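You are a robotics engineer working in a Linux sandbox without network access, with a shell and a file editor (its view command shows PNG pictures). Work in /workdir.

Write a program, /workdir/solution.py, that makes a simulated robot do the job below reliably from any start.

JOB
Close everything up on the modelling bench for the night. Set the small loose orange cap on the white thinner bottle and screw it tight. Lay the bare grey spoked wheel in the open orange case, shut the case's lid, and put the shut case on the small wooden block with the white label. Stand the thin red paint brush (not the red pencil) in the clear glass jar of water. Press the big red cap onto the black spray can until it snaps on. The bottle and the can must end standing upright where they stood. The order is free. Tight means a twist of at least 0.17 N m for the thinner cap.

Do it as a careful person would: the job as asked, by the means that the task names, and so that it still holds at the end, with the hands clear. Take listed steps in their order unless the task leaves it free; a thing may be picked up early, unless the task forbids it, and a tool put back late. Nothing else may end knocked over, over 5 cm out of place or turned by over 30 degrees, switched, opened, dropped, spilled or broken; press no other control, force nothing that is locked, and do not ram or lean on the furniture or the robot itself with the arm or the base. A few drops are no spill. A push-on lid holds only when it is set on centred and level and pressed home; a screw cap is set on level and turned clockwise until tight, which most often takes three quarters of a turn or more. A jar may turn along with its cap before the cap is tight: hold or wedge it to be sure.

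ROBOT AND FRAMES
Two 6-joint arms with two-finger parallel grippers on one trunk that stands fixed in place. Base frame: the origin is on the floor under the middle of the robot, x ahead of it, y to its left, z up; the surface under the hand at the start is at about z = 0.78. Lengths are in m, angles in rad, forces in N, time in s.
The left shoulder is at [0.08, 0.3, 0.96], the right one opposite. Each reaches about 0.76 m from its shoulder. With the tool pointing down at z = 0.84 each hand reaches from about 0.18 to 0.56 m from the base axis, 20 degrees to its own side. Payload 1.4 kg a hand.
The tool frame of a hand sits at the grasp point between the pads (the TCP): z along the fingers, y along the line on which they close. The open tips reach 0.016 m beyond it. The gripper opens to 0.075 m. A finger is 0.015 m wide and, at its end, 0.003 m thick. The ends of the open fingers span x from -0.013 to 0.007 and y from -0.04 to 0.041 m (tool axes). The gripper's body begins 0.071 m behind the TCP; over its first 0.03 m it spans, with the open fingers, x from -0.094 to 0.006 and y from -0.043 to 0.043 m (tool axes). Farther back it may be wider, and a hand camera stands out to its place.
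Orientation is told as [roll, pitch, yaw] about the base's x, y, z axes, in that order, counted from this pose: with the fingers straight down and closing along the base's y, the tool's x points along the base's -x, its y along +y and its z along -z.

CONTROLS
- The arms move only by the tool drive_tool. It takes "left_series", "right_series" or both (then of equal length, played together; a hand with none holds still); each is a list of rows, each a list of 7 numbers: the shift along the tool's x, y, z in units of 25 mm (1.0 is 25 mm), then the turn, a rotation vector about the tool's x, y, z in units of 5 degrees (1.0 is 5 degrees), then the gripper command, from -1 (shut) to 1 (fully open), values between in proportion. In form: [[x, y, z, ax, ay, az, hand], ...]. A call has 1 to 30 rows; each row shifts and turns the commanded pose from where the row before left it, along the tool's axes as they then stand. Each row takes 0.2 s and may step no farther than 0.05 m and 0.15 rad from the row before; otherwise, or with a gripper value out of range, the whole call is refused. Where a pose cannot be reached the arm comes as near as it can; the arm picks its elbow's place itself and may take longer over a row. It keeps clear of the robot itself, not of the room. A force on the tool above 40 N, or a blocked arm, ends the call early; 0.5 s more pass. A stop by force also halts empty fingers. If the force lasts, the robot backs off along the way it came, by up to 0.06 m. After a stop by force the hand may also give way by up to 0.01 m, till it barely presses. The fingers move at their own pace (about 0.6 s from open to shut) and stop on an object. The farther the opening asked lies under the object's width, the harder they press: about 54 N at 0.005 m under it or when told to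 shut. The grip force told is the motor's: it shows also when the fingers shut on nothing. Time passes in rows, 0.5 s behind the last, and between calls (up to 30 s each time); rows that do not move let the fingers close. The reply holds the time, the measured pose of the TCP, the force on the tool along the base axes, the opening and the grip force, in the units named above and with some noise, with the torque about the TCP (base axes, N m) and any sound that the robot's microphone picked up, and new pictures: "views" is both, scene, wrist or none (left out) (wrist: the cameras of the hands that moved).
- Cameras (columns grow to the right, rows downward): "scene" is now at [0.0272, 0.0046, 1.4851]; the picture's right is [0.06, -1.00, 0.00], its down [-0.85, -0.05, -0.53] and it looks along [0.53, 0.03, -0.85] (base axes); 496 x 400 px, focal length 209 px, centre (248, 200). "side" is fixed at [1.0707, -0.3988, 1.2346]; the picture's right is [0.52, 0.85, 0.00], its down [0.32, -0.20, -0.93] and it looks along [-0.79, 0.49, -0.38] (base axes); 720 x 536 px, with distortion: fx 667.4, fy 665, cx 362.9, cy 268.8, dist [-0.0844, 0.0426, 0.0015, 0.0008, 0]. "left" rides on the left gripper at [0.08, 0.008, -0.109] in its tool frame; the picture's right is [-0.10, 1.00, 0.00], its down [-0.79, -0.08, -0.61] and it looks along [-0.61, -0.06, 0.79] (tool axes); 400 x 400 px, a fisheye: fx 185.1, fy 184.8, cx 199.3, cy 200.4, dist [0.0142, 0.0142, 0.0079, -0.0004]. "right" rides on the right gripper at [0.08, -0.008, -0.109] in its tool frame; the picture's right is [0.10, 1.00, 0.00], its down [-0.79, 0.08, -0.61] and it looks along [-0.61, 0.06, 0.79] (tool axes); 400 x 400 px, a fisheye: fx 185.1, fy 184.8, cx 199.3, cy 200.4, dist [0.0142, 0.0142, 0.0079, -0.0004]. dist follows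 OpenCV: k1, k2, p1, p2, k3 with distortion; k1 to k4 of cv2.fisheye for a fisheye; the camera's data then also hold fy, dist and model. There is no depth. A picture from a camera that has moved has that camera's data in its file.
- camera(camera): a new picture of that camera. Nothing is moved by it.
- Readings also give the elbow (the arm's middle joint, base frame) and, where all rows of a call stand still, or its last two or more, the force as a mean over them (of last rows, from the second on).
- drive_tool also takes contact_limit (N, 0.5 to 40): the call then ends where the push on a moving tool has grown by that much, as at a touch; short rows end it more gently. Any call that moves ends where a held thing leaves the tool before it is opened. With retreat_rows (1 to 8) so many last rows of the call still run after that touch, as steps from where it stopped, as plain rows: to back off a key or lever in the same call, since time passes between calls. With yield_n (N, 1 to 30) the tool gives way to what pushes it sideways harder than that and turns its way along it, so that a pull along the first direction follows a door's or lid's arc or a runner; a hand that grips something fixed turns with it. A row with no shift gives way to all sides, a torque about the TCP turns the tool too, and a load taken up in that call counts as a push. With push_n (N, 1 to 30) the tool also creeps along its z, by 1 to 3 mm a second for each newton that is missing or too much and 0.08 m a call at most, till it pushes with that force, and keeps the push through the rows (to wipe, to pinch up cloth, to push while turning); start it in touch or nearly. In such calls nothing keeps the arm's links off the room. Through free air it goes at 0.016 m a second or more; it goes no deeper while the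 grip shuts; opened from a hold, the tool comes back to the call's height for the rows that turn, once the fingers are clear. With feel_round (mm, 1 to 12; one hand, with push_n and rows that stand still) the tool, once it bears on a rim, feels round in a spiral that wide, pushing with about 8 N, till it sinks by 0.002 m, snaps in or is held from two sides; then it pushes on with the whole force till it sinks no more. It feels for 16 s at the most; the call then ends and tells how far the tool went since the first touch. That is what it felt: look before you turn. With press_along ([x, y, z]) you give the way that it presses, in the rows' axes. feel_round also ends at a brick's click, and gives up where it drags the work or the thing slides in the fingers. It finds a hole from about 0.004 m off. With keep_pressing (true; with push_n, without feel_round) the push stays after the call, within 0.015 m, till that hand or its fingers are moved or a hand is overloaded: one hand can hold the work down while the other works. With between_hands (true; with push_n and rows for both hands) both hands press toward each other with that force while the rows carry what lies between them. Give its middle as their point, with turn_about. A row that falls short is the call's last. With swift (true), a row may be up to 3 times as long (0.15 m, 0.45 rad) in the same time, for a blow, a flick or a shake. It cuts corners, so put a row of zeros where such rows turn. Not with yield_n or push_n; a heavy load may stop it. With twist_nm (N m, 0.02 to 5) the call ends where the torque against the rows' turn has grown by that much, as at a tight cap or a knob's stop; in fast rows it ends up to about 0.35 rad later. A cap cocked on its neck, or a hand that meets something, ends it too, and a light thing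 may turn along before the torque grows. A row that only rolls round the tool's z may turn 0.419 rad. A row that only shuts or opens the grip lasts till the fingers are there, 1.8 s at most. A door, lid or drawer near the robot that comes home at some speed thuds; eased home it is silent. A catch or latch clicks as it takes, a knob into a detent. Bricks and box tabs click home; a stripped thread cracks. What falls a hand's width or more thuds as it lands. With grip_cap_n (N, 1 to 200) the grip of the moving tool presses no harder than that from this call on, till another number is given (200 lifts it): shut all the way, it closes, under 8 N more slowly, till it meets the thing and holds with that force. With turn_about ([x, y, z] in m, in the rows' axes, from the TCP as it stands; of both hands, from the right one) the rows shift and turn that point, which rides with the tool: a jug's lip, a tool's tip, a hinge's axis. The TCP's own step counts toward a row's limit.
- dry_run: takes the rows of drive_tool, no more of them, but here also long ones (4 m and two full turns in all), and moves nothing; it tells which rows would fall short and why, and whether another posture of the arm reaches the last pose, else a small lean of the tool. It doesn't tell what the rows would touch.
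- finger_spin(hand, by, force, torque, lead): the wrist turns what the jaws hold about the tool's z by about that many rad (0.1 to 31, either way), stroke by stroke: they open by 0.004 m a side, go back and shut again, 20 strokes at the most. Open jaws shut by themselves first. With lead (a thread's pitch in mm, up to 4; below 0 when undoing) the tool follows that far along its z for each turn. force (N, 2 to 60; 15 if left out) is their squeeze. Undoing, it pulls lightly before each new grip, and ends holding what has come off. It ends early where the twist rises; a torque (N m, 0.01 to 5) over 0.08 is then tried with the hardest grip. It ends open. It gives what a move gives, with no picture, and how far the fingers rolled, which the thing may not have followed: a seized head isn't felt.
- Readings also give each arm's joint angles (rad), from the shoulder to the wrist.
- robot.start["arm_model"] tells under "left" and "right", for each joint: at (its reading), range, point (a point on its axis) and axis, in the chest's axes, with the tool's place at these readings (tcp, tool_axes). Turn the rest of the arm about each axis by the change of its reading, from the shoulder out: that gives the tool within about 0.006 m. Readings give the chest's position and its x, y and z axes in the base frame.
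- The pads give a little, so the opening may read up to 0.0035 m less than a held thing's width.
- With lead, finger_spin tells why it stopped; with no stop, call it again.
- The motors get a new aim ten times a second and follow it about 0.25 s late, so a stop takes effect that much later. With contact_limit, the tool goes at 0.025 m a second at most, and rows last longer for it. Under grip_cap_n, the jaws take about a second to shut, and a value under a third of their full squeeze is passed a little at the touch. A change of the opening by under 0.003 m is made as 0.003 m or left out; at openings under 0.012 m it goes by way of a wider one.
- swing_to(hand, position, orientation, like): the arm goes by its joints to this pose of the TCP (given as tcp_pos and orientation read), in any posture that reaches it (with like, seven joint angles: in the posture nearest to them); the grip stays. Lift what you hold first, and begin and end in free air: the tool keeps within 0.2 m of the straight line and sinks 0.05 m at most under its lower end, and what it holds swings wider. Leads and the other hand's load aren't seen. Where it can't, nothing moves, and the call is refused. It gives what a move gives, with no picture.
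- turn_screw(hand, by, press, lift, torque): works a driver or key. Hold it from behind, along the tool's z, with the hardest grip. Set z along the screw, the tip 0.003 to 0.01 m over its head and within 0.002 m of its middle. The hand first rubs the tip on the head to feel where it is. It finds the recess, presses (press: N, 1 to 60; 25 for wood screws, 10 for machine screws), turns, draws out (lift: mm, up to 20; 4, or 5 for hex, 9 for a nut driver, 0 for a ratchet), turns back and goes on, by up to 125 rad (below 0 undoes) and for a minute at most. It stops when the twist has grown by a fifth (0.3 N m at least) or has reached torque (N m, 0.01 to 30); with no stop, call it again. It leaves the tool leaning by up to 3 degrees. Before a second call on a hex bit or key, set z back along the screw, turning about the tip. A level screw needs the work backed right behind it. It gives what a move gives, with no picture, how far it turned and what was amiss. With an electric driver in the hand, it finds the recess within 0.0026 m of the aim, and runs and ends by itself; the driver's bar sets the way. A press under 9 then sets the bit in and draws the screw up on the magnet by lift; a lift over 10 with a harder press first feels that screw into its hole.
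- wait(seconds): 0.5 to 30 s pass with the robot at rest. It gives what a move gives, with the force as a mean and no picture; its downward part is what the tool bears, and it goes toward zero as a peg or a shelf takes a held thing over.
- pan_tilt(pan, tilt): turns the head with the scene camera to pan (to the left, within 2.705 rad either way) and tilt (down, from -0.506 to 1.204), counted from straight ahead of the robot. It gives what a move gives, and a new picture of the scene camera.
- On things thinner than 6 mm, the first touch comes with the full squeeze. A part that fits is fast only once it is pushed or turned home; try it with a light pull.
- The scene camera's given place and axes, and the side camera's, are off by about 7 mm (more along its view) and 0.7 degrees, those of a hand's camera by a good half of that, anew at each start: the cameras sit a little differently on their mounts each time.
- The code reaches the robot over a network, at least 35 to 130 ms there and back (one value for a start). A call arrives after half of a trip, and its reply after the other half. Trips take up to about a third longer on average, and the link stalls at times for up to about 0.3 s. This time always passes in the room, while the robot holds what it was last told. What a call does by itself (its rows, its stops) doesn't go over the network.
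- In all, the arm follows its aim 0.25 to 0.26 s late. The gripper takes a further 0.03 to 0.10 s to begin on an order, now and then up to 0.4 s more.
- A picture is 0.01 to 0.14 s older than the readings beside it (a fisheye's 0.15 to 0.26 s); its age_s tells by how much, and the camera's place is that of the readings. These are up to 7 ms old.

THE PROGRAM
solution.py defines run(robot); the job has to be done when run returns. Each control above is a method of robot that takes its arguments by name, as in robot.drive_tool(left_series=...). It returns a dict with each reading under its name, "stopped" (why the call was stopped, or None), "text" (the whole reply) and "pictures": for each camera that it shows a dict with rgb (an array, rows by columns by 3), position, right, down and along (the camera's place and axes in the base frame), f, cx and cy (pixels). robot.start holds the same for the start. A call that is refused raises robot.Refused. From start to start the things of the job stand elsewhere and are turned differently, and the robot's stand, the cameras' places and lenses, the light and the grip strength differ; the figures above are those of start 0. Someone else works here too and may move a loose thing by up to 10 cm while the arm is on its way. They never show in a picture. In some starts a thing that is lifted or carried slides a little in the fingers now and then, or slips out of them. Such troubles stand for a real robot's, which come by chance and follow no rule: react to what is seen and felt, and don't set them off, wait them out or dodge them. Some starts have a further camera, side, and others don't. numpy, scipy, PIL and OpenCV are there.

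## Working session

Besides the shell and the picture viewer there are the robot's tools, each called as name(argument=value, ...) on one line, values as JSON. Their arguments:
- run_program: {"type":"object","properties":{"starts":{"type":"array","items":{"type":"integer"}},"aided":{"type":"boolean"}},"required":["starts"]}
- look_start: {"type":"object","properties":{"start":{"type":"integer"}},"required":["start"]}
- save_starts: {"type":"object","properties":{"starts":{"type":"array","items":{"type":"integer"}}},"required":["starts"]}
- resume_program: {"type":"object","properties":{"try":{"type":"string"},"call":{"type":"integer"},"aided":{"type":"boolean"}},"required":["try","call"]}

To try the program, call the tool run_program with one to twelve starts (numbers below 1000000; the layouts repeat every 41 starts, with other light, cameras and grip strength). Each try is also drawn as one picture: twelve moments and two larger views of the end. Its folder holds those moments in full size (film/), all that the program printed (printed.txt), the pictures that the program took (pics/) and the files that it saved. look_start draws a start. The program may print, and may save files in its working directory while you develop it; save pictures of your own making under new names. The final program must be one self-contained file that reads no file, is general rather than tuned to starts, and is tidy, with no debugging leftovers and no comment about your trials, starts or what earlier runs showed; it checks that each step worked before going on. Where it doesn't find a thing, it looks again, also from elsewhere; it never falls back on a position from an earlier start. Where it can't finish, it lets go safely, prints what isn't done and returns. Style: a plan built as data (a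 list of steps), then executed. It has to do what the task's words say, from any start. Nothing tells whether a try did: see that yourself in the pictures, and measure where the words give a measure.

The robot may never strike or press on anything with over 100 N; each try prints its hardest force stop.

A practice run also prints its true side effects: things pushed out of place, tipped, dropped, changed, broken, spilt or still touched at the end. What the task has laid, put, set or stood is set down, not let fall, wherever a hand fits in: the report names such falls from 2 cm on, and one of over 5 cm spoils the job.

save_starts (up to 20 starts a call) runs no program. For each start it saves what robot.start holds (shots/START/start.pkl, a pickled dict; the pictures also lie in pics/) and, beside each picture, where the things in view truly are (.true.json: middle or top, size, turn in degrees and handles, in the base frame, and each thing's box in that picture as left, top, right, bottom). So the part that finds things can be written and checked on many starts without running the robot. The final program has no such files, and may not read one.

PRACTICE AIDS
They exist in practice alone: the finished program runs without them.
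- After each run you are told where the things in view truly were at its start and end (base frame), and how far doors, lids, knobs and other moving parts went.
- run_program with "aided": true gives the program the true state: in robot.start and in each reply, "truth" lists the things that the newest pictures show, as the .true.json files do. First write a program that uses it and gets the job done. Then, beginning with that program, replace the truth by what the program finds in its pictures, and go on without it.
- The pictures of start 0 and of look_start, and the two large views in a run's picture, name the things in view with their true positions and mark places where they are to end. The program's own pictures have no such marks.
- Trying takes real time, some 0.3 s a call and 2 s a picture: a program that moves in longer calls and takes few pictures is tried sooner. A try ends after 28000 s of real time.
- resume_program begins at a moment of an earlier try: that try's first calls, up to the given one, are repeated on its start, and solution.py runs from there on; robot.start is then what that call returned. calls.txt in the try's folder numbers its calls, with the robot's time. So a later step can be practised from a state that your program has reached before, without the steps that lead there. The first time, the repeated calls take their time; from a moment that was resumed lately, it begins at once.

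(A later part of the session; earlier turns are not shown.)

```bash
cd /workdir; cat src/d_hand.py
```

```text
# ---------------------------------------------------------------- the hands

OPEN = 0.075
PLAY = np.radians([0.25, 0.55, 0.35, 0.22, 0.25, 0.25])     # by which friction makes each joint trail
CAMERA_BALLS = np.array([(0.083, 0, -0.113, 0.021), (0.05, 0, -0.117, 0.013), (0.025, 0, -0.119, 0.013), (0, 0, -0.12, 0.013)])
STIFFNESS = np.array([80, 80, 80, 10, 10, 10])     # of the joints, in N m per rad
DROOP = np.radians([0, 0.15, 0, 0, 0, 0])
DETOURS = sorted((np.array([x, y, z, 0, 0, yaw]) for x in (0, -0.04, 0.04, -0.08) for y in (0, -0.04, 0.04, -0.08, 0.08)
                  for z in (0, 0.03, 0.06, 0.1, 0.14) for yaw in (0, -0.6, 0.6, np.pi)), key=lambda detour: np.abs(detour) @ [1, 1, 4, 0, 0, 0.05])


class Trouble(Exception):
    """A step did not go as planned."""


class NoWay(Trouble):
    """The arm has no room or no reach for something."""


def check(holds, complaint):
    if not holds:
        raise Trouble(complaint)


@functools.cache
def gripper_points(width, spacing=0.006):
    """Points on the edges of the gripper, the fingers first."""
    points = []
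    for part in gripper_parts(width)[2:]:
        for a, b in ((0, 4), (1, 5), (2, 6), (3, 7), (0, 2), (1, 3)):
            points.append(np.linspace(part[a], part[b], int(np.linalg.norm(part[a] - part[b]) / spacing / 1.5) + 2)[:-1])
    for part in gripper_parts(width)[:2]:
        points.append(box_edges((part[-1] - part[0]) / 2, 0.02) + part.mean(0))
    return np.unique(np.concatenate(points).round(5), axis=0)


class Hand:
    """One arm with its gripper. Joint angles are as the robot reads them, poses are as they truly are."""

    def __init__(self, robot, side):
        self.robot, self.side = robot, side
        self.sign = 1 if side == "left" else -1
        self.arm = Arm(robot.start, side)
        self.zero, self.base, self.mount = np.zeros(6), np.zeros(3), np.eye(4)
        self.read(robot.start)
        self.rest = self.aim = self.read_joints
        self.parking = self.arm.solve(frame([0.25, 0.58 * self.sign, 1.02], pointing(self.sign, 0.2)))
        self.shunned = []                                        # postures in which the arm was stopped
        self.opening = OPEN
        self.balance = np.ones(3)
        self.load, self.trail = None, []                         # what it holds, and the postures that it has come through since

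    def take(self, thing, middle):
        """Note that the fingers hold a thing, whose origin lies so far along their line from their middle."""
        self.load, self.source, self.held_width = thing, thing.T, self.width
        self.hold = inverse(self.pose) @ thing.T
        self.hold[1, 3] = middle
        self.first_hold, self.trail = self.hold, []

    @property
    def cargo(self):
        """Points of the held thing, in the tool's frame."""
        return apply(self.hold, self.load.outline) if self.load else None

    def read(self, reply):
        R = Rotation.from_euler("xyz", reply[self.side + "_orientation"]).as_matrix() @ pointing(0)
        self.read_pose = frame(reply[self.side + "_tcp_pos"], R)
        self.read_joints = self.arm.solve(self.read_pose)
        self.width = reply[self.side + "_width"]
        self.force = np.array(reply.get(self.side + "_mean force", reply[self.side + "_force"]))
        self.torque = np.array(reply[self.side + "_torque"])

    @property
    def pose(self):
        return self.pose_at(self.read_joints)

    def pose_at(self, q):
        return shifted(self.arm.forward(q + self.zero), self.base)

    def joints_for(self, T):
        return self.arm.solve(shifted(T, -self.base)) - self.zero

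    def slack(self, T):
        return self.arm.slack(self.joints_for(T))

    def raised(self, q, by):
        """A posture with the shoulder and the elbow turned up."""
        return np.clip(q + by * np.array([0, -1, -0.5, 0.5, 0, 0]), self.arm.limits[:, 0] + 0.1, self.arm.limits[:, 1] - 0.1)

    @property
    def parked(self):
        return np.abs(self.read_joints - self.parking).max() < 0.1

    def balls(self, q):
        """The tool's pose, and the middles and radii of balls that fill the arm and the camera."""
        T, links = self.arm.links(q + self.zero)
        middles = [links[..., k, :] * (1 - s) + links[..., k + 1, :] * s for k in (0, 1) for s in np.arange(6) / 6]
        middles = np.concatenate([np.stack(middles, -2), links[..., 2:, :], apply(T, CAMERA_BALLS[:, :3])], -2)
        return shifted(T, self.base), middles + self.base, np.r_[[0.04] * 12, 0.047, 0.042, 0.038, CAMERA_BALLS[:, 3]]

    def body(self, q, width, load=None):
        """Middles and radii of balls for the whole arm: its gripper and the points of a load are balls of no size."""
        T, middles, radii = self.balls(q)
        points = np.concatenate([gripper_points(round(width, 3))] + ([] if load is None else [load]))
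        return np.concatenate([middles, apply(T, points)], -2), np.r_[radii, np.zeros(len(points))]

    def distance(self, points, q, width):
        """How far points are from this arm in a posture."""
        T, middles, radii = self.balls(q)
        squares = (points ** 2).sum(-1)[..., None] - 2 * points @ middles.T + (middles ** 2).sum(-1)
        room = (np.sqrt(np.abs(squares)) - radii).min(-1)
        local = (points - T[:3, 3]) @ T[:3, :3]
        near = np.linalg.norm(local - [-0.04, 0, -0.06], axis=-1) < 0.2
        if near.any():
            room[near] = np.min([room[near]] + [Convex(part).distance(local[near]) for part in gripper_parts(width)], 0)
        return room

    def leading(self, path):
        """Aims that take the joints along a path: ahead of them by their play."""
        lead, aims = self.aim + DROOP - self.read_joints, []
        for step, q in zip(np.diff([self.read_joints, *path], axis=0), path):
            lead = np.clip(lead + 2 * step, -PLAY, PLAY)
            aims.append(q + lead - DROOP)
        return aims

    def give(self, q, force, point):
        """By how much the aim must lie beyond a posture for a point of the tool to exert a force."""
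        places = apply(self.arm.forward(np.vstack([q, q + 1e-5 * np.eye(6)])), point[None])[:, 0]
        return (places[1:] - places[0]) @ force / 1e-5 / STIFFNESS

    def nudging(self, goal):
        """An aim that pushes the joints that are off their goal and leaves the others slack."""
        lead, miss = self.aim + DROOP - self.read_joints, goal - self.read_joints
        pushed = goal + np.sign(miss) * np.clip(np.sign(miss) * lead, 0.75 * PLAY, 2.5 * PLAY)
        eased = self.read_joints + lead - np.clip(0.6 * lead, -0.6 * PLAY, 0.6 * PLAY)
        return np.where(np.abs(miss) > np.radians(0.08), pushed, eased) - DROOP

    def rows(self, aims):
        """Rows for drive_tool that lead the command through these aims."""
        T = self.arm.forward([self.aim, *aims])
        self.aim = aims[-1]
        D = inverse(T[:-1]) @ T[1:]
        return np.c_[D[:, :3, 3] / 0.025, rotvec(D[:, :3, :3]) / np.radians(5), np.full(len(D), 2 * self.opening / OPEN - 1)].round(6)

    def paced(self, corners, stride=0.035):
        """A path through joint angles, cut into steps that one row can make."""
        path = [self.read_joints]
        for q in corners:
            T = self.arm.forward(np.linspace(path[-1], q, 11))
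            need = max(max(d / stride, a / (3.2 * stride)) for d, a in map(gap, T, T[1:]))
            path += list(np.linspace(path[-1], q, int(10 * need) + 2)[1:])
        return np.array(path[1:])

    def straight(self, T, stride=0.012):
        """The path of the joints for a straight move of the tool."""
        distance, angle = gap(self.pose, T)
        path = self.joints_for(between(self.pose, T, int(max(distance, angle / 5) / stride) + 1))
        if self.arm.slack(path).min() < -0.06:
            raise NoWay("the %s arm does not reach there" % self.side)
        return np.clip(path, *self.arm.limits.T)


class Rig:
    """The robot with what it knows of the bench."""

    def __init__(self, robot):
        self.robot = robot
        self.hands = [Hand(robot, side) for side in HANDS]
        self.things = job_things()
        self.head_mount, self.head_balance = np.eye(4), np.ones(3)
        self.heard, self.last_seen = "", {}
        self.chance = np.random.default_rng(0)

    def other(self, hand):
        return self.hands[hand is self.hands[0]]

    def note(self, reply):
        self.heard += str(reply.get("heard", ""))
        for hand in self.hands:
            hand.read(reply)
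            if hand.load:
                hand.load.T = hand.pose @ hand.hold
        return reply

    def check_loads(self):
        for hand in self.hands:
            if hand.load and hand.width < 0.4 * hand.held_width:
                thing, hand.load = hand.load, None
                self.last_seen[thing], thing.T = thing.T, None
                raise Trouble("the %s has slipped out" % thing.name)

    def command(self, aims, rest=0, views="none", expect="torque grew", **options):
        """Lead the hands' commands through their aims together. Any stop but the expected one is trouble."""
        count = max(map(len, aims.values())) + rest
        ways = {hand: np.array([hand.aim, *way] + [way[-1]] * (count - len(way))) for hand, way in aims.items()}
        poses = [hand.arm.forward(way) for hand, way in ways.items()]
        cuts = np.max([[int(max(d / 0.042, a / 0.135)) + 1 for d, a in map(gap, T, T[1:])] for T in poses], 0)
        series = {hand.side + "_series": hand.rows(np.vstack([np.linspace(a, b, n + 1)[1:] for a, b, n in zip(way, way[1:], cuts)]))
                  for hand, way in ways.items()}
        count = cuts.sum()
        for part in np.array_split(np.arange(count), -(-count // 30)):
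            reply = self.note(self.robot.drive_tool(**{k: rows[part].tolist() for k, rows in series.items()}, **options,
                                                    views=views if part[-1] == count - 1 else "none"))
            short = "".join(reply[key] for key in reply if "out of reach" in key)
            if reply["stopped"] or short:
                for hand in aims:
                    hand.aim = hand.read_joints
                if expect in (reply["stopped"] or "") or not reply["stopped"] and "would meet" not in short and part[-1] == count - 1:
                    break
                for hand in aims:
                    hand.shunned += [] if "left the tool" in str(reply["stopped"]) else [hand.read_joints]
                raise Trouble(reply["stopped"] or short)
            self.check_loads()
        return reply

    def drive(self, paths, **options):
        """Move hands along paths of their joints."""
        moved = {hand: np.abs(path[-1] - hand.read_joints) > 8 * PLAY for hand, path in paths.items()}
        reply = self.command({hand: hand.leading(path) for hand, path in paths.items()}, **options)
        for hand, path in paths.items():
            if not reply["stopped"]:
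                hand.aim = hand.aim + 0.4 * moved[hand] * np.clip(hand.read_joints - path[-1], -2 * PLAY, 2 * PLAY)
        return reply

    def stay(self, hand, rows, **options):
        return self.command({hand: [hand.aim] * rows}, **options)

    def slide(self, hand, T, stride=0.012, **options):
        return self.drive({hand: hand.straight(T, stride)}, **options)

    def settle(self, hand, T, within=0.0012, tries=4):
        """Nudge the tool until it stands where it should."""
        for _ in range(tries):
            distance, angle = gap(hand.pose, T)
            if distance < within and angle < 10 * within:
                break
            if distance > 0.006 or angle > 0.04:
                self.slide(hand, T, rest=1)
            else:
                self.command({hand: [hand.nudging(hand.joints_for(T))]}, rest=1)

    def press(self, hand, T, point, before, after, rest=2):
        """Let the force with which a point of the tool pushes down at the pose T change slowly."""
        q = hand.joints_for(T)
        forces = np.linspace(before, after, int(abs(after - before) / 4) + 2)[1:]
        return self.command({hand: [q + hand.give(q, -UP * force, point) for force in forces]}, rest=rest, expect="blocked")

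    def grip(self, hand, opening, force=200, **options):
        hand.opening = float(np.clip(opening, 0, OPEN))
        return self.stay(hand, 3, grip_cap_n=force, **options)

    # ------------------------------------------------------------ free ways

    def clearances(self, hand, q, width, load=None, ignore=(), floor=BENCH):
        """How far the arm keeps from a level, the other arm, the trunk and each thing (last axis), for each posture."""
        middles, radii = hand.body(q, width, load)
        other = self.other(hand)
        rooms = [middles[..., 2] - floor, other.distance(middles, other.read_joints, other.width) - 0.02,
                 np.where(np.arange(len(radii)) < 9, 1.0, trunk_distance(middles))]
        rooms += [thing.distance(middles) for thing in self.things.values()
                  if thing.T is not None and thing not in ignore and not (hand.load and hand.load in (thing, thing.base))]
        return np.stack([(room - radii).min(-1) for room in rooms], -1)

    def free(self, hand, way, floor, margin):
        """Whether a way keeps a margin to everything, as far as its ends allow."""
        def room(q):
            return self.clearances(hand, q, max(hand.width, hand.opening), hand.cargo, floor=floor)

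        tips = hand.pose_at(way)[:, None, :3, 3]
        needs = [end - 0.003 + 0.15 * np.linalg.norm(tips - tips[k], axis=-1) for k, end in zip((0, -1), room(way[[0, -1]]))]
        need = np.minimum(np.min(needs, 0), margin)
        return all((room(way[k::4]) >= need[k::4]).all() for k in range(min(4, len(way))))

    def route(self, hand, goal):
        """Corners of a free way in joint space, high over everything that is low."""
        here = hand.read_joints
        ways = [[goal]]
        for by in (0.1, 0.2, 0.35, 0.5, 0.7):
            ways += [[hand.raised((here + goal) / 2, by), goal], [hand.raised(here, by), hand.raised(goal, by), goal]]
        for spread in np.linspace(0.1, 0.6, 120):
            ways.append([hand.raised(q + self.chance.normal(0, spread / 2, 6), spread) for q in (here, goal)] + [goal])
        for corners in ways:
            stops = np.array([here, *corners])
            way = np.vstack([np.linspace(a, b, int(np.abs(b - a).max() / 0.05) + 3) for a, b in zip(stops, stops[1:])])
            if hand.arm.slack(stops[1:]).min() > 0 and self.free(hand, way, BENCH + 0.05, 0.03):
                return corners
        raise NoWay("no free way for the %s arm" % hand.side)

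    def travel(self, hand, T):
        goal = hand.joints_for(T)
        if hand.arm.slack(goal) < 0:
            raise NoWay("the %s arm does not reach there" % hand.side)
        corners = hand.load and self.level_route(hand, T) or self.route(hand, goal)
        log('   route', len(corners), 'level' * (len(corners) == 8)) if hand.load else None
        hand.trail += [hand.read_joints, *corners[:-1]]
        self.drive({hand: hand.paced(corners)})

    def level_route(self, hand, T):
        """Postures of a free way that lifts and tilts the tool no more than it must, if there is one."""
        middle = between(hand.pose, T, 2)[0]
        for detour in DETOURS:
            corner = moved(middle, detour)
            way = hand.joints_for(np.array([hand.pose, *between(hand.pose, corner, 12), *between(corner, T, 12)]))
            if hand.arm.slack(way[1:]).min() > 0.01 and np.abs(np.diff(way, axis=0)).max() < 0.3 and self.free(hand, way, BENCH, 0.02):
                return list(way[3::3])
        return None

    def park(self, hand):
        if not hand.parked:
            self.drive({hand: hand.paced(self.route(hand, hand.parking))})

    # ------------------------------------------------------------ looking

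    def wrist_view(self, hand):
        return View(self.stay(hand, 2, views="wrist")["pictures"][hand.side], hand)

    def blockers(self, thing, hand=None):
        """The shapes that may hide a thing, with their poses."""
        shapes = [(other.looks, other.T) for other in self.things.values() if other is not thing and other.T is not None]
        if hand:
            other = self.other(hand)
            shapes.append(([Convex(part) for part in gripper_parts(other.width)], other.pose))
        return shapes

    def known(self, thing):
        return [other for other in self.things.values() if other.T is not None and other.looks and thing not in (other, other.base)]

    def look(self, hand, *things):
        """Take a picture and bring the poses of these things up to date. Tells whether all of them showed in it."""
        view = self.wrist_view(hand)
        return all([self.follow_load(hand, view) if thing is hand.load else self.follow(thing, view) for thing in things])

    def follow(self, thing, view):
        others = self.blockers(thing, view.hand)
        fit = fit_standing(thing, thing.T, [view], others)
        if fit.length < 40:
            return False
        if fit.support < 0.8 * thing.plain and not thing.base:
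            found = Overlay([view], self.known(thing), thing.place, 0.13).find(thing, others)
            needed = thing.plain * (0.9 if fit.support > 0.45 * thing.plain else 0.65)
            if found.support > max(needed, fit.support + 0.15) and found.length > 0.5 * fit.length:
                fit = found
        check(fit.support > (0.3 if thing.base else 0.45) * thing.plain, "the %s is not where it was" % thing.name)
        if fit.support > 0.6 * thing.plain:
            thing.T = fit.T
        if thing.base and thing.base.round:
            # A cap shows more plainly than what it is on.
            thing.base.T = frame(np.r_[thing.place[:2], BENCH])
        return True

    def follow_load(self, hand, view):
        """A held thing keeps its first hold, unless the picture clearly shows that it has slid or swung between the pads."""
        thing, guess, axes = hand.load, hand.pose @ hand.first_hold, hand.pose[:3, :3]
        lever = guess[:3, 3] - apply(hand.pose, np.array([[-0.003, 0, 0.01]]))[0]
        fits = []
        for shift, swing in ((0.002, 0.025), (0.006, 0.2)):
            turns = axes * [0.015, swing, 0.015]
            freedom = np.block([[axes * [shift, 0.0015, shift], np.cross(turns.T, lever).T], [np.zeros((3, 3)), turns]])
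            fits.append(Fit(thing.gripped(hand.width), guess, freedom, [view], self.blockers(thing)))
        slid = fits[1].support > fits[0].support + 0.1
        fit = fits[int(slid)]
        if fit.length < 25:
            return False
        check(fit.support > 0.4 * thing.plain, "the %s does not sit right in the fingers" % thing.name)
        thing.T, hand.hold = fit.T, inverse(hand.pose) @ fit.T
        if slid:
            hand.first_hold = hand.hold
        return True

    def seated(self, thing):
        """Whether a thing is on what it is to go on."""
        name, height, play = SEATS[thing.name]
        if thing.T is None or self.things[name].T is None:
            return False
        offset = thing.place - self.things[name].place
        return np.linalg.norm(offset[:2]) < play and abs(offset[2] - height) < 0.008

    def lid_shows(self, T, views):
        """Whether an open lid shows on the case at T."""
        case = self.things["case"]
        fit = Fit(lid_parts(), T @ lid_frame(np.radians(100)), np.diag([0.002] * 3 + [0.06] * 3), views, self.blockers(case))
        log('   open lid %.2f/%d' % (fit.support, fit.length))
        return fit.worth > 0.42

    def locate(self, thing, last, views):
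        """The best fit of a thing: on the bench near where it was last, on its seat, or else anywhere."""
        others, thing.T = self.blockers(thing), last
        fits = []
        if last is not None:
            fits += [Overlay(views, self.known(thing), thing.place, 0.2).find(thing, others), fit_standing(thing, last, views, others)]
            if thing.name in SEATS:
                name, height, _ = SEATS[thing.name]
                places = [np.r_[T[:2, 3], BENCH + height] for T in (last, self.things[name].T) if T is not None]
                fits += [fit_standing(thing, frame(place, last[:3, :3]), views, others) for place in places]
        if not any(fit.worth > 0.8 * thing.plain for fit in fits):
            fits.append(Overlay(views, self.known(thing)).find(thing, others))
        return max(fits, key=lambda fit: fit.worth)

    def take_stock(self, views):
        """Find every thing anew, and what it is on. What has been made fast on a thing goes along with it."""
        case, lid, wheel = (self.things[name] for name in ("case", "lid", "wheel"))
        for thing in self.things.values():
            if thing.T is not None:
                self.last_seen[thing] = thing.T
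        sought = [thing for thing in self.things.values() if thing.looks and not thing.fast]
        for thing in sought:
            thing.T = None
        for again in (False, True):
            for thing in sought:
                if again and thing.T is not None and thing.name not in ("red cap", "case", "can", "orange cap"):
                    continue
                if thing is case:
                    lid.open()
                fit = self.locate(thing, self.last_seen.get(thing), views)
                if thing is case and case in self.last_seen and not self.lid_shows(fit.T, views):
                    lid.shut()
                    fit = self.locate(case, self.last_seen[case], views)
                thing.T = fit.T if fit.worth > 0.75 * thing.plain else None
        for thing in self.things.values():
            if thing.fast and thing.round and thing.T is not None and thing.base.T is not None:
                thing.T = shifted(thing.base.T, UP * SEATS[thing.name][1])
            elif thing in sought and thing.name in SEATS:
                thing.base = self.things[SEATS[thing.name][0]] if self.seated(thing) else None
        if wheel.fast and lid.angle:
            wheel.fast = False
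            self.take_stock(views)

    def line_up(self, hand, goal, things, within=0.002):
        """Bring the tool to a pose that depends on where things are, looking at them from there."""
        self.slide(hand, goal(), 0.008)
        for _ in range(3):
            self.settle(hand, goal(), 0.6 * within)
            self.look(hand, *things)
            distance, angle = gap(hand.pose, goal())
            check(distance < 0.03 and angle < 0.5, "the %s is not where it was" % things[-1].name)
            if distance < within:
                return
        self.settle(hand, goal(), 0.6 * within)
        check(gap(hand.pose, goal())[0] < 0.007, "the %s hand does not get to the %s" % (hand.side, things[-1].name))

    def head_view(self):
        view = View(self.note(self.robot.pan_tilt(pan=0.0, tilt=1.0))["pictures"]["scene"])
        view.T, view.balance = view.told @ self.head_mount, self.head_balance
        return view

    def survey(self):
        """Lift both hands, take pictures from many postures and calibrate the arms on them."""
        for height in (0.94, 1.03):
            paths = {}
            for hand in self.hands:
                poses = frame(np.r_[hand.pose[:2, 3], height], pointing(hand.read_joints[0], np.radians(np.arange(0, 60, 3))))
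                paths[hand] = hand.paced([hand.joints_for(poses[np.argmax(hand.slack(poses) > 0.05)])])
            self.drive(paths)
        views = []
        for x, y, z, *angles in SURVEY:
            yaw, tilt, sway = np.radians(angles)
            reply = self.drive({h: h.paced([h.joints_for(frame([x, y * h.sign, z], pointing(yaw * h.sign, tilt) @ spin(0, sway * h.sign)))])
                                for h in self.hands}, rest=3, views="wrist")
            views += [View(reply["pictures"][hand.side], hand) for hand in self.hands]
        self.drive({hand: hand.paced([hand.parking]) for hand in self.hands})
        views.append(self.head_view())
        self.head_mount, agreed = calibrate(self.hands, views)
        for hand in self.hands:
            own = [view for view in views if view.hand is hand]
            hand.balance[:] = white_balance(own)
            for view in own:
                view.mask_gripper()
        self.head_balance[:] = white_balance(views[-1:])
        return views

    def tour(self):
        """Pictures of the bench from postures about those of the survey, as far as there is room for them."""
        views = []
        for hand in self.hands:
            for x, y, z, *angles in np.array(SURVEY[:1] + SURVEY[3:8]) + self.chance.normal(0, [0.025, 0.025, 0, 10, 3, 3], (6, 6)):
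                yaw, tilt, sway = np.radians(angles)
                T = frame([x, y * hand.sign, z + 0.02], pointing(yaw * hand.sign, tilt + 0.15) @ spin(0, sway * hand.sign))
                if hand.slack(T) > 0.03 and self.clearances(hand, hand.joints_for(T), hand.width, hand.cargo).min() > 0.025:
                    with contextlib.suppress(NoWay):
                        self.travel(hand, T)
                        views.append(self.wrist_view(hand))
            with contextlib.suppress(NoWay):
                self.park(hand)
        return views + [self.head_view()]


# Postures of the left hand for the survey (x, y, z, yaw, tilt, sway); the right hand mirrors them.
SURVEY = [(0.36, 0.32, 1.02, 0, 8, 0), (0.30, 0.45, 1.02, 25, 5, 0), (0.30, 0.30, 1.02, 60, 0, 0),
          (0.30, 0.30, 1.03, 0, 30, 0), (0.45, 0.30, 1.03, 0, 20, -25), (0.50, 0.25, 1.05, -15, 35, 0),
          (0.42, 0.20, 1.04, -45, 25, 0), (0.33, 0.18, 1.02, -90, 0, -10), (0.27, 0.20, 1.00, -20, 0, 0)]
```

```bash
cd /workdir; sed -n 1,330p src/e_jobs.py
```

```text
# ---------------------------------------------------------------- choosing grasps and ways

AROUND = np.radians(np.arange(0, 360, 10))
HOVER = 0.05
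TIP = np.array([-0.003, 0, 0.016])                    # the ends of the shut fingers, in the tool's frame
FLAT = {"brush": 1.0, "wheel": 0.5}                   # what is taken with the fingertips on the bench, and how firmly
CRAMPED = 5.0                                         # the cost of a way that may graze something


def grasp(point, tilt, depth, yaw=0.0):
    """A tool pose in a thing's frame that pinches it at a point, so far beyond the TCP."""
    return frame(point, pointing(yaw, np.radians(tilt))) @ frame([0.003, 0, -depth])


def turned(T, angles):
    """A pose turned about its own z."""
    return T @ frame(np.zeros(3), spin(2, angles))


def column(poses, height):
    """Poses with the vertical way down to them."""
    return np.array([shifted(poses, UP * height * s) for s in (0, 0.2, 0.5, 1)])


def best_way(rig, hand, ways, width, ignore=(), cost=0.0, limit=np.inf, load=None):
    """The cost and the number of the way (second axis) that a hand follows with the most ease and room."""
    q = hand.joints_for(ways)
    slack = hand.arm.slack(q).min(0)
    strain = 4 * np.maximum(0.25 - slack, 0) + 0.2 * np.abs(q[0, :, 4]) + 0.1 * np.abs(q[0, :, 5])
    for posture in hand.shunned:
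        strain += 3 * np.exp(-((q - posture) ** 2).sum(-1) / 0.3 ** 2).max(0)
    cost = cost + np.where(slack > 0.04, strain, np.inf)
    best, number = limit, None
    for part in np.array_split(np.argsort(cost), len(cost) // 8 + 1):
        part = part[cost[part] < best]
        if not len(part):
            break
        room = rig.clearances(hand, q[:, part], width, load, ignore, floor=BENCH - 0.03).min((0, 2))
        total = cost[part] + np.interp(room, [-0.003, 0.003, 0.005, 0.015, 0.025], [12, CRAMPED, 2, 0.5, 0], left=np.inf)
        if total.min() < best:
            best, number = total.min(), part[np.argmin(total)]
    return (np.inf, None) if number is None else (best, number)


class Carry:
    """How a thing may be carried: grasps with their costs, and a function that gives the thing's ways into its target."""

    def __init__(self, thing, grasps, opening, ways, target=None, costs=0.0, force=200, width=None, lift=HOVER):
        self.thing, self.grasps, self.opening, self.force, self.width = thing, grasps, opening, force, width or thing.width
        self.ways, self.target, self.costs, self.lift = ways, target, costs, lift

    def choose(self, rig):
        """Settle on a hand, a grasp and a way, and tell their cost. A round thing's frame is turned to suit the grasp."""
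        thing, best = self.thing, (np.inf,)
        starts = turned(thing.T, AROUND if thing.round else [0.0])
        for hand in rig.hands:
            for G, cost in self.grasps:
                total, start = best_way(rig, hand, column(starts @ G, HOVER), self.opening, (thing,), cost, best[0])
                if start is not None:
                    total, way = self.best_goal(rig, hand, G, total, best[0])
                    if way is not None:
                        best = total, hand, G, starts[start], way
        if len(best) > 1:
            _, self.hand, self.G, thing.T, self.way = best
            log('plan', thing.name, '%.2f' % best[0], self.hand.side, 'q', np.degrees(self.hand.joints_for(thing.T @ self.G)).round(), np.degrees(self.hand.joints_for(self.goal() @ self.G)).round())
        return best[0]

    def best_goal(self, rig, hand, G, cost=0.0, limit=np.inf):
        ignore = [thing for thing in rig.things.values() if thing is self.target or self.thing in (thing, thing.base)]
        return best_way(rig, hand, self.ways() @ G, self.width + 0.008, ignore, cost + self.costs, limit, apply(inverse(G), self.thing.outline))

    def goal(self, stage=0):
        return self.ways()[stage, self.way]

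    def tool(self, T):
        """The tool's pose that puts the held thing at T."""
        return T @ inverse(self.hand.hold)

    def pick(self, rig):
        """Take the thing from where it lies, and lift it."""
        thing = self.thing
        for _ in range(4):
            check(self.choose(rig) < np.inf, "no way to carry the " + thing.name)
            hand, G, expected = self.hand, self.G, thing.T
            rig.park(rig.other(hand))
            hand.opening = self.opening
            rig.travel(hand, shifted(thing.T @ G, UP * HOVER))
            rig.look(hand, thing)
            if near(expected, thing.T) and hand.slack(column(thing.T @ G, HOVER)).min() > 0.02:
                break
        else:
            raise Trouble("the %s does not keep its place" % thing.name)
        check(any(self.pinch(rig, force) for force in (7, 12, 16)), "the %s is not between the fingers" % thing.name)
        hand.take(thing, inverse(G)[1, 3])
        thing.base = None
        start = hand.pose
        rig.slide(hand, shifted(start, UP * 0.015), 0.005)
        rig.look(hand, thing)
        rig.slide(hand, shifted(start, UP * self.lift))

    def pinch(self, rig, force):
        """Go down to the thing and shut the fingers. A flat thing is caught only with the fingertips pressed on the bench."""
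        thing, hand, G = self.thing, self.hand, self.G
        tips = (G @ [*TIP, 1])[2]
        above = thing.points[:, 2].max() - tips + 0.012
        rig.line_up(hand, lambda: shifted(thing.T @ G, UP * above), [thing])
        if thing.name in FLAT:
            rig.slide(hand, thing.T @ G, 0.005)
            rig.press(hand, thing.T @ G, TIP, 0, FLAT[thing.name] * force, rest=1)
        else:
            rig.line_up(hand, lambda: thing.T @ G, [thing], 0.003)
        rig.grip(hand, 0, self.force)
        if max(self.width - 0.005, 0.4 * self.width) < hand.width < 1.05 * self.width + 0.0018:
            return True
        rig.grip(hand, self.opening)
        rig.slide(hand, shifted(thing.T @ G, UP * above), 0.008)
        rig.look(hand, thing)
        return False

    def bring(self, rig):
        """Carry the thing to the beginning of its way into the target, wherever that now is."""
        for _ in range(4):
            _, self.way = self.best_goal(rig, self.hand, inverse(self.hand.hold))
            if self.way is None:
                raise Trouble("no way on with the " + self.thing.name)
            expected = self.goal(-1)
            rig.travel(self.hand, self.tool(expected))
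            rig.look(self.hand, *filter(None, (self.thing, self.target)))
            if near(expected, self.goal(-1)) and self.hand.slack(self.tool(self.ways()[:, self.way])).min() > 0.01:
                return
        raise Trouble("no steady way on with the " + self.thing.name)

    def set_down(self, rig):
        """Lower the thing until it rests at its goal."""
        rig.slide(self.hand, self.tool(shifted(self.goal(), -0.002 * UP)), 0.004, rest=1)
        return self.thing.place[2] - self.goal()[2, 3] < 0.004


def release(rig, hand, opening, rise):
    rig.grip(hand, opening)
    hand.load = None
    rig.slide(hand, shifted(hand.pose, UP * rise), 0.008)


def confirm(rig, thing):
    host = rig.things[SEATS[thing.name][0]]
    check(rig.seated(thing), "the %s has not stayed on the %s" % (thing.name, host.name))
    thing.base = host


def spots_around(place):
    """Poses on the open part of the bench about a place, and what their distance from it costs."""
    middle = np.r_[np.clip(place[0], 0.3, 0.5), place[1], BENCH]
    spots = [middle + [x, y, 0] for x in (-0.12, -0.06, 0, 0.06) for y in (-0.12, -0.06, 0, 0.06, 0.12) if 0.26 < middle[0] + x < 0.51]
    poses = turned(frame(spots)[:, None], AROUND[::2]).reshape(-1, 4, 4)
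    return poses, 4 * np.linalg.norm(poses[:, :3, 3] - place, axis=1)


def inspect(rig, point, *things, hands=None):
    """Look at things from a viewpoint of their own, with a point of them well ahead of the fingers."""
    poses = np.array([grasp(point, tilt, depth, yaw) for depth in (0.13, 0.17) for tilt in (10, 25, 40, 55) for yaw in AROUND[::2]])
    targets = point + 0.02 * np.vstack([np.eye(3), -np.eye(3)])
    shapes = [(thing.looks, thing.T) for thing in rig.things.values() if thing.T is not None and thing not in things
              and all(thing is not hand.load for hand in rig.hands)]
    costs = np.array([6 * hidden(eye, targets, shapes).mean() for eye in apply(poses, CAMERA_BALLS[:1, :3])[:, 0]])
    costs += 0.5 * (1 + poses[:, 2, 2])
    plans = [(*best_way(rig, hand, poses[None], hand.width, cost=costs, load=hand.cargo), hand)
             for hand in hands or rig.hands]
    _, k, hand = min(plans, key=lambda plan: plan[0])
    if k is None:
        raise NoWay("no viewpoint for the " + things[0].name)
    rig.park(rig.other(hand))
    rig.travel(hand, poses[k])
    check(rig.look(hand, *things), "the %s does not show" % things[0].name)
    return hand


def make_room(rig, job, bearable, thing, grasps, width, cost_of_yaw):
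    """If a carry would be awkward, first take a thing by a thin part and lay it on a free spot nearby, turned more handily."""
    cost, opening = job.choose(rig), width + 0.025
    if cost < bearable:
        return
    poses, costs = spots_around(thing.place)
    costs = costs + cost_of_yaw(np.arctan2(poses[:, 1, 0], poses[:, 0, 0]))
    carry = Carry(thing, grasps, opening, lambda: column(poses, 0.03), costs=costs, width=width)
    if carry.choose(rig) < cost:
        carry.pick(rig)
        carry.bring(rig)
        carry.set_down(rig)
        release(rig, carry.hand, opening, HOVER)
        rig.look(carry.hand, thing)


# ---------------------------------------------------------------- the thinner

RIM = 0.116
HOLD = grasp((0, 0, 0.067), 70, 0.003)                # the left hand on the bottle
LIFT = 0.014
STROKE = np.radians(22)
TIGHT = 0.40                                          # as the motors tell it, whose friction may be 0.15 N m of that


def hooking(x, z, lean):
    """The cap over the bottle's rim: shifted, and leaning about the inner edge at its back."""
    return frame([x - 0.011, 0, z], spin(1, -np.radians(lean))) @ frame([0.011, 0, 0])


def set_thinner_cap(rig):
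    """The cap fits closely, so it is hooked over the rim aslant and then rolled level."""
    cap, bottle = rig.things["orange cap"], rig.things["bottle"]
    marks = np.array([hooking(0, -0.011, 0), hooking(0, 0.03, 0), hooking(-0.005, -0.002, 25), hooking(-0.005, 0.03, 25)])

    def rims():
        return turned(frame(bottle.place + UP * RIM), AROUND)

    def at(x, z, lean):
        return carry.tool(rims()[carry.way] @ hooking(x, z, lean))

    def seated():
        offset = cap.place - bottle.place
        return offset[2] < RIM - 0.0045 and np.linalg.norm(offset[:2]) < 0.006

    carry = Carry(cap, [(grasp((0, 0, 0.009), tilt, 0.010), tilt / 40) for tilt in (0, 10, 20, 30)], 0.05,
                  lambda: rims() @ marks[:, None], bottle)
    carry.pick(rig)
    carry.bring(rig)
    hand = carry.hand
    for ahead, low in np.array([(4.5, -4), (6, -5.5), (3.5, -2.5), (7, -7), (5, -4)]) / 1000:
        rig.line_up(hand, lambda: at(ahead - 0.0095, 0.006, 25), [cap, bottle])
        rig.line_up(hand, lambda: at(ahead - 0.0095, low + 0.001, 25), [cap, bottle])
        way = [at(ahead - back, low, 25) for back in (0.007, 0.0045, 0.002, 0)]
        way += [at(ahead, low, lean) for lean in np.linspace(25, 0, 11)[1:]]
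        way += [at(share * ahead, low - deeper, 0) for share, deeper in ((0.75, 0.002), (0.5, 0.004), (0, 0.006), (0, 0.007))]
        rig.drive({hand: hand.joints_for(np.array(way))}, rest=2)
        rig.look(hand, cap, bottle)
        if seated():
            release(rig, hand, 0.045, 0.03)
            rig.look(hand, bottle, cap)
            return confirm(rig, cap)
        rig.slide(hand, at(0, 0.012, 0), 0.004)
    raise Trouble("the cap does not go over the bottle's rim")


def way_to_cap(lean):
    """Poses by which the right hand comes to the cap, leaning away from the left hand."""
    G = grasp((0, 0, 0.116), -lean, 0.010)
    return np.array([shifted(grasp((0, 0, 0.116), 12 - lean, 0.010), [0.04, 0, 0.045]), shifted(G, [0.004, 0, 0.022]), G])


def plan_hold(rig):
    """The left hand's heading to the bottle, how far it moves it for the right hand to reach the cap, and that hand's way."""
    cap, bottle = rig.things["orange cap"], rig.things["bottle"]
    holder, hand = rig.hands
    back = np.zeros(3) if bottle.home is None else (bottle.home - bottle.place) * [1, 1, 0]
    shifts = [UP * LIFT * back.any()] + [[d * np.cos(a), d * np.sin(a), LIFT] for d in (0.03, 0.06, 0.09, 0.12) for a in np.radians([130, 160, 190, 220])]
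    stands = turned(frame(bottle.place), AROUND)
    load, leans = apply(inverse(HOLD), bottle.outline), (9, 13, 17, 21, 25)
    best = (np.inf,)
    for shift in np.array(shifts):
        works = shifted(stands, shift)
        _, middles, radii = holder.balls(holder.joints_for(works @ HOLD) - holder.zero)
        costs = []
        for lean in leans:
            way = way_to_cap(lean)
            q = hand.joints_for(np.array([works @ G for G in way] + [turned(works, a) @ way[-1] for a in (STROKE, -STROKE)]))
            slack = hand.arm.slack(q).min(0)
            # The robot keeps the right camera off the left wrist, and goes by its readings in that.
            camera = apply(hand.arm.forward(q), CAMERA_BALLS[:1, :3]) + holder.base
            room = (np.linalg.norm(camera - middles, axis=-1) - radii).min((0, 2)) - CAMERA_BALLS[0, 3]
            cost = 3 * np.maximum(0.15 - slack, 0) + 100 * np.maximum(0.044 + 0.008 * len(hand.shunned) - room, 0) + lean / 100
            costs.append(np.where(slack > 0.03, cost, np.inf))
        cost = np.min(costs, 0) + 10 * np.linalg.norm(shift) + 0.5 * shift.any()
        ways = [stands @ HOLD @ frame([0, 0, -away]) for away in (0, 0.035, 0.07)]
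        ways += [shifted(stands @ HOLD, by) for by in (shift, (shift + back) / 2, back)]
        total, k = best_way(rig, holder, np.array(ways), OPEN, (bottle, cap), cost, best[0], load)
        if k is not None:
            best = total, AROUND[k], shift, way_to_cap(leans[np.argmin(costs, 0)[k]])
    check(len(best) > 1, "no way to hold the bottle")
    log('screw plan %.2f' % best[0], np.degrees(best[1]).round(), best[2], 'lean', np.degrees(np.arcsin(best[3][2, 0, 2])).round())
    return best[1:]


def holds_bottle(rig):
    return abs(rig.hands[0].width - rig.things["bottle"].width) < 0.003


def tighten(rig, heading, way):
    """The right hand turns the cap, stroke by stroke, until it is tight."""
    cap = rig.things["orange cap"]
    holder, hand = rig.hands
    seen_with = None

    def axis(angle=0.0):
        """The bottle's foot, which goes along where the left hand gives way."""
        given = 0 if seen_with is None else holder.pose[:3, 3] - seen_with
        return turned(frame(cap.place + given - UP * 0.107), heading + angle)

    def angle():
        R = (inverse(axis()) @ hand.pose @ inverse(way[-1]))[:3, :3]
        return np.arctan2(R[1, 0], R[0, 0])

    def turn_to(end, step, **options):
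        angles = np.linspace(angle(), end, int(abs(end - angle()) / step) + 2)[1:]
        return rig.drive({hand: hand.joints_for(axis(angles) @ way[-1])}, **options)

    def twist():
        """The twist on the cap, as a mean of what both hands bear."""
        readings = []
        for _ in range(3):
            rig.stay(hand, 1)
            readings.append(hand.torque[2] - holder.torque[2])
        log('   twist', np.array(readings) / 2, hand.torque[2], holder.torque[2], holder.width * 1e3)
        return np.mean(readings) / 2

    def stroke():
        """One turn of the cap. Tells whether it is tight."""
        check(holds_bottle(rig), "the bottle slips in the fingers")
        turn_to(STROKE, 0.11)
        rig.settle(hand, axis(STROKE) @ way[-1], 0.002)
        rig.grip(hand, 0)
        check(abs(hand.width - cap.width) < 0.004, "the cap is not between the fingers")
        turn_to(-STROKE, 0.07, twist_nm=0.3)
        for aim in np.arange(angle(), -STROKE, -0.04)[1:]:
            check(holds_bottle(rig), "the bottle slips in the fingers")
            rig.drive({hand: hand.joints_for(axis([aim]) @ way[-1])}, rest=2)
            if twist() > TIGHT:
                return True
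        return False
```

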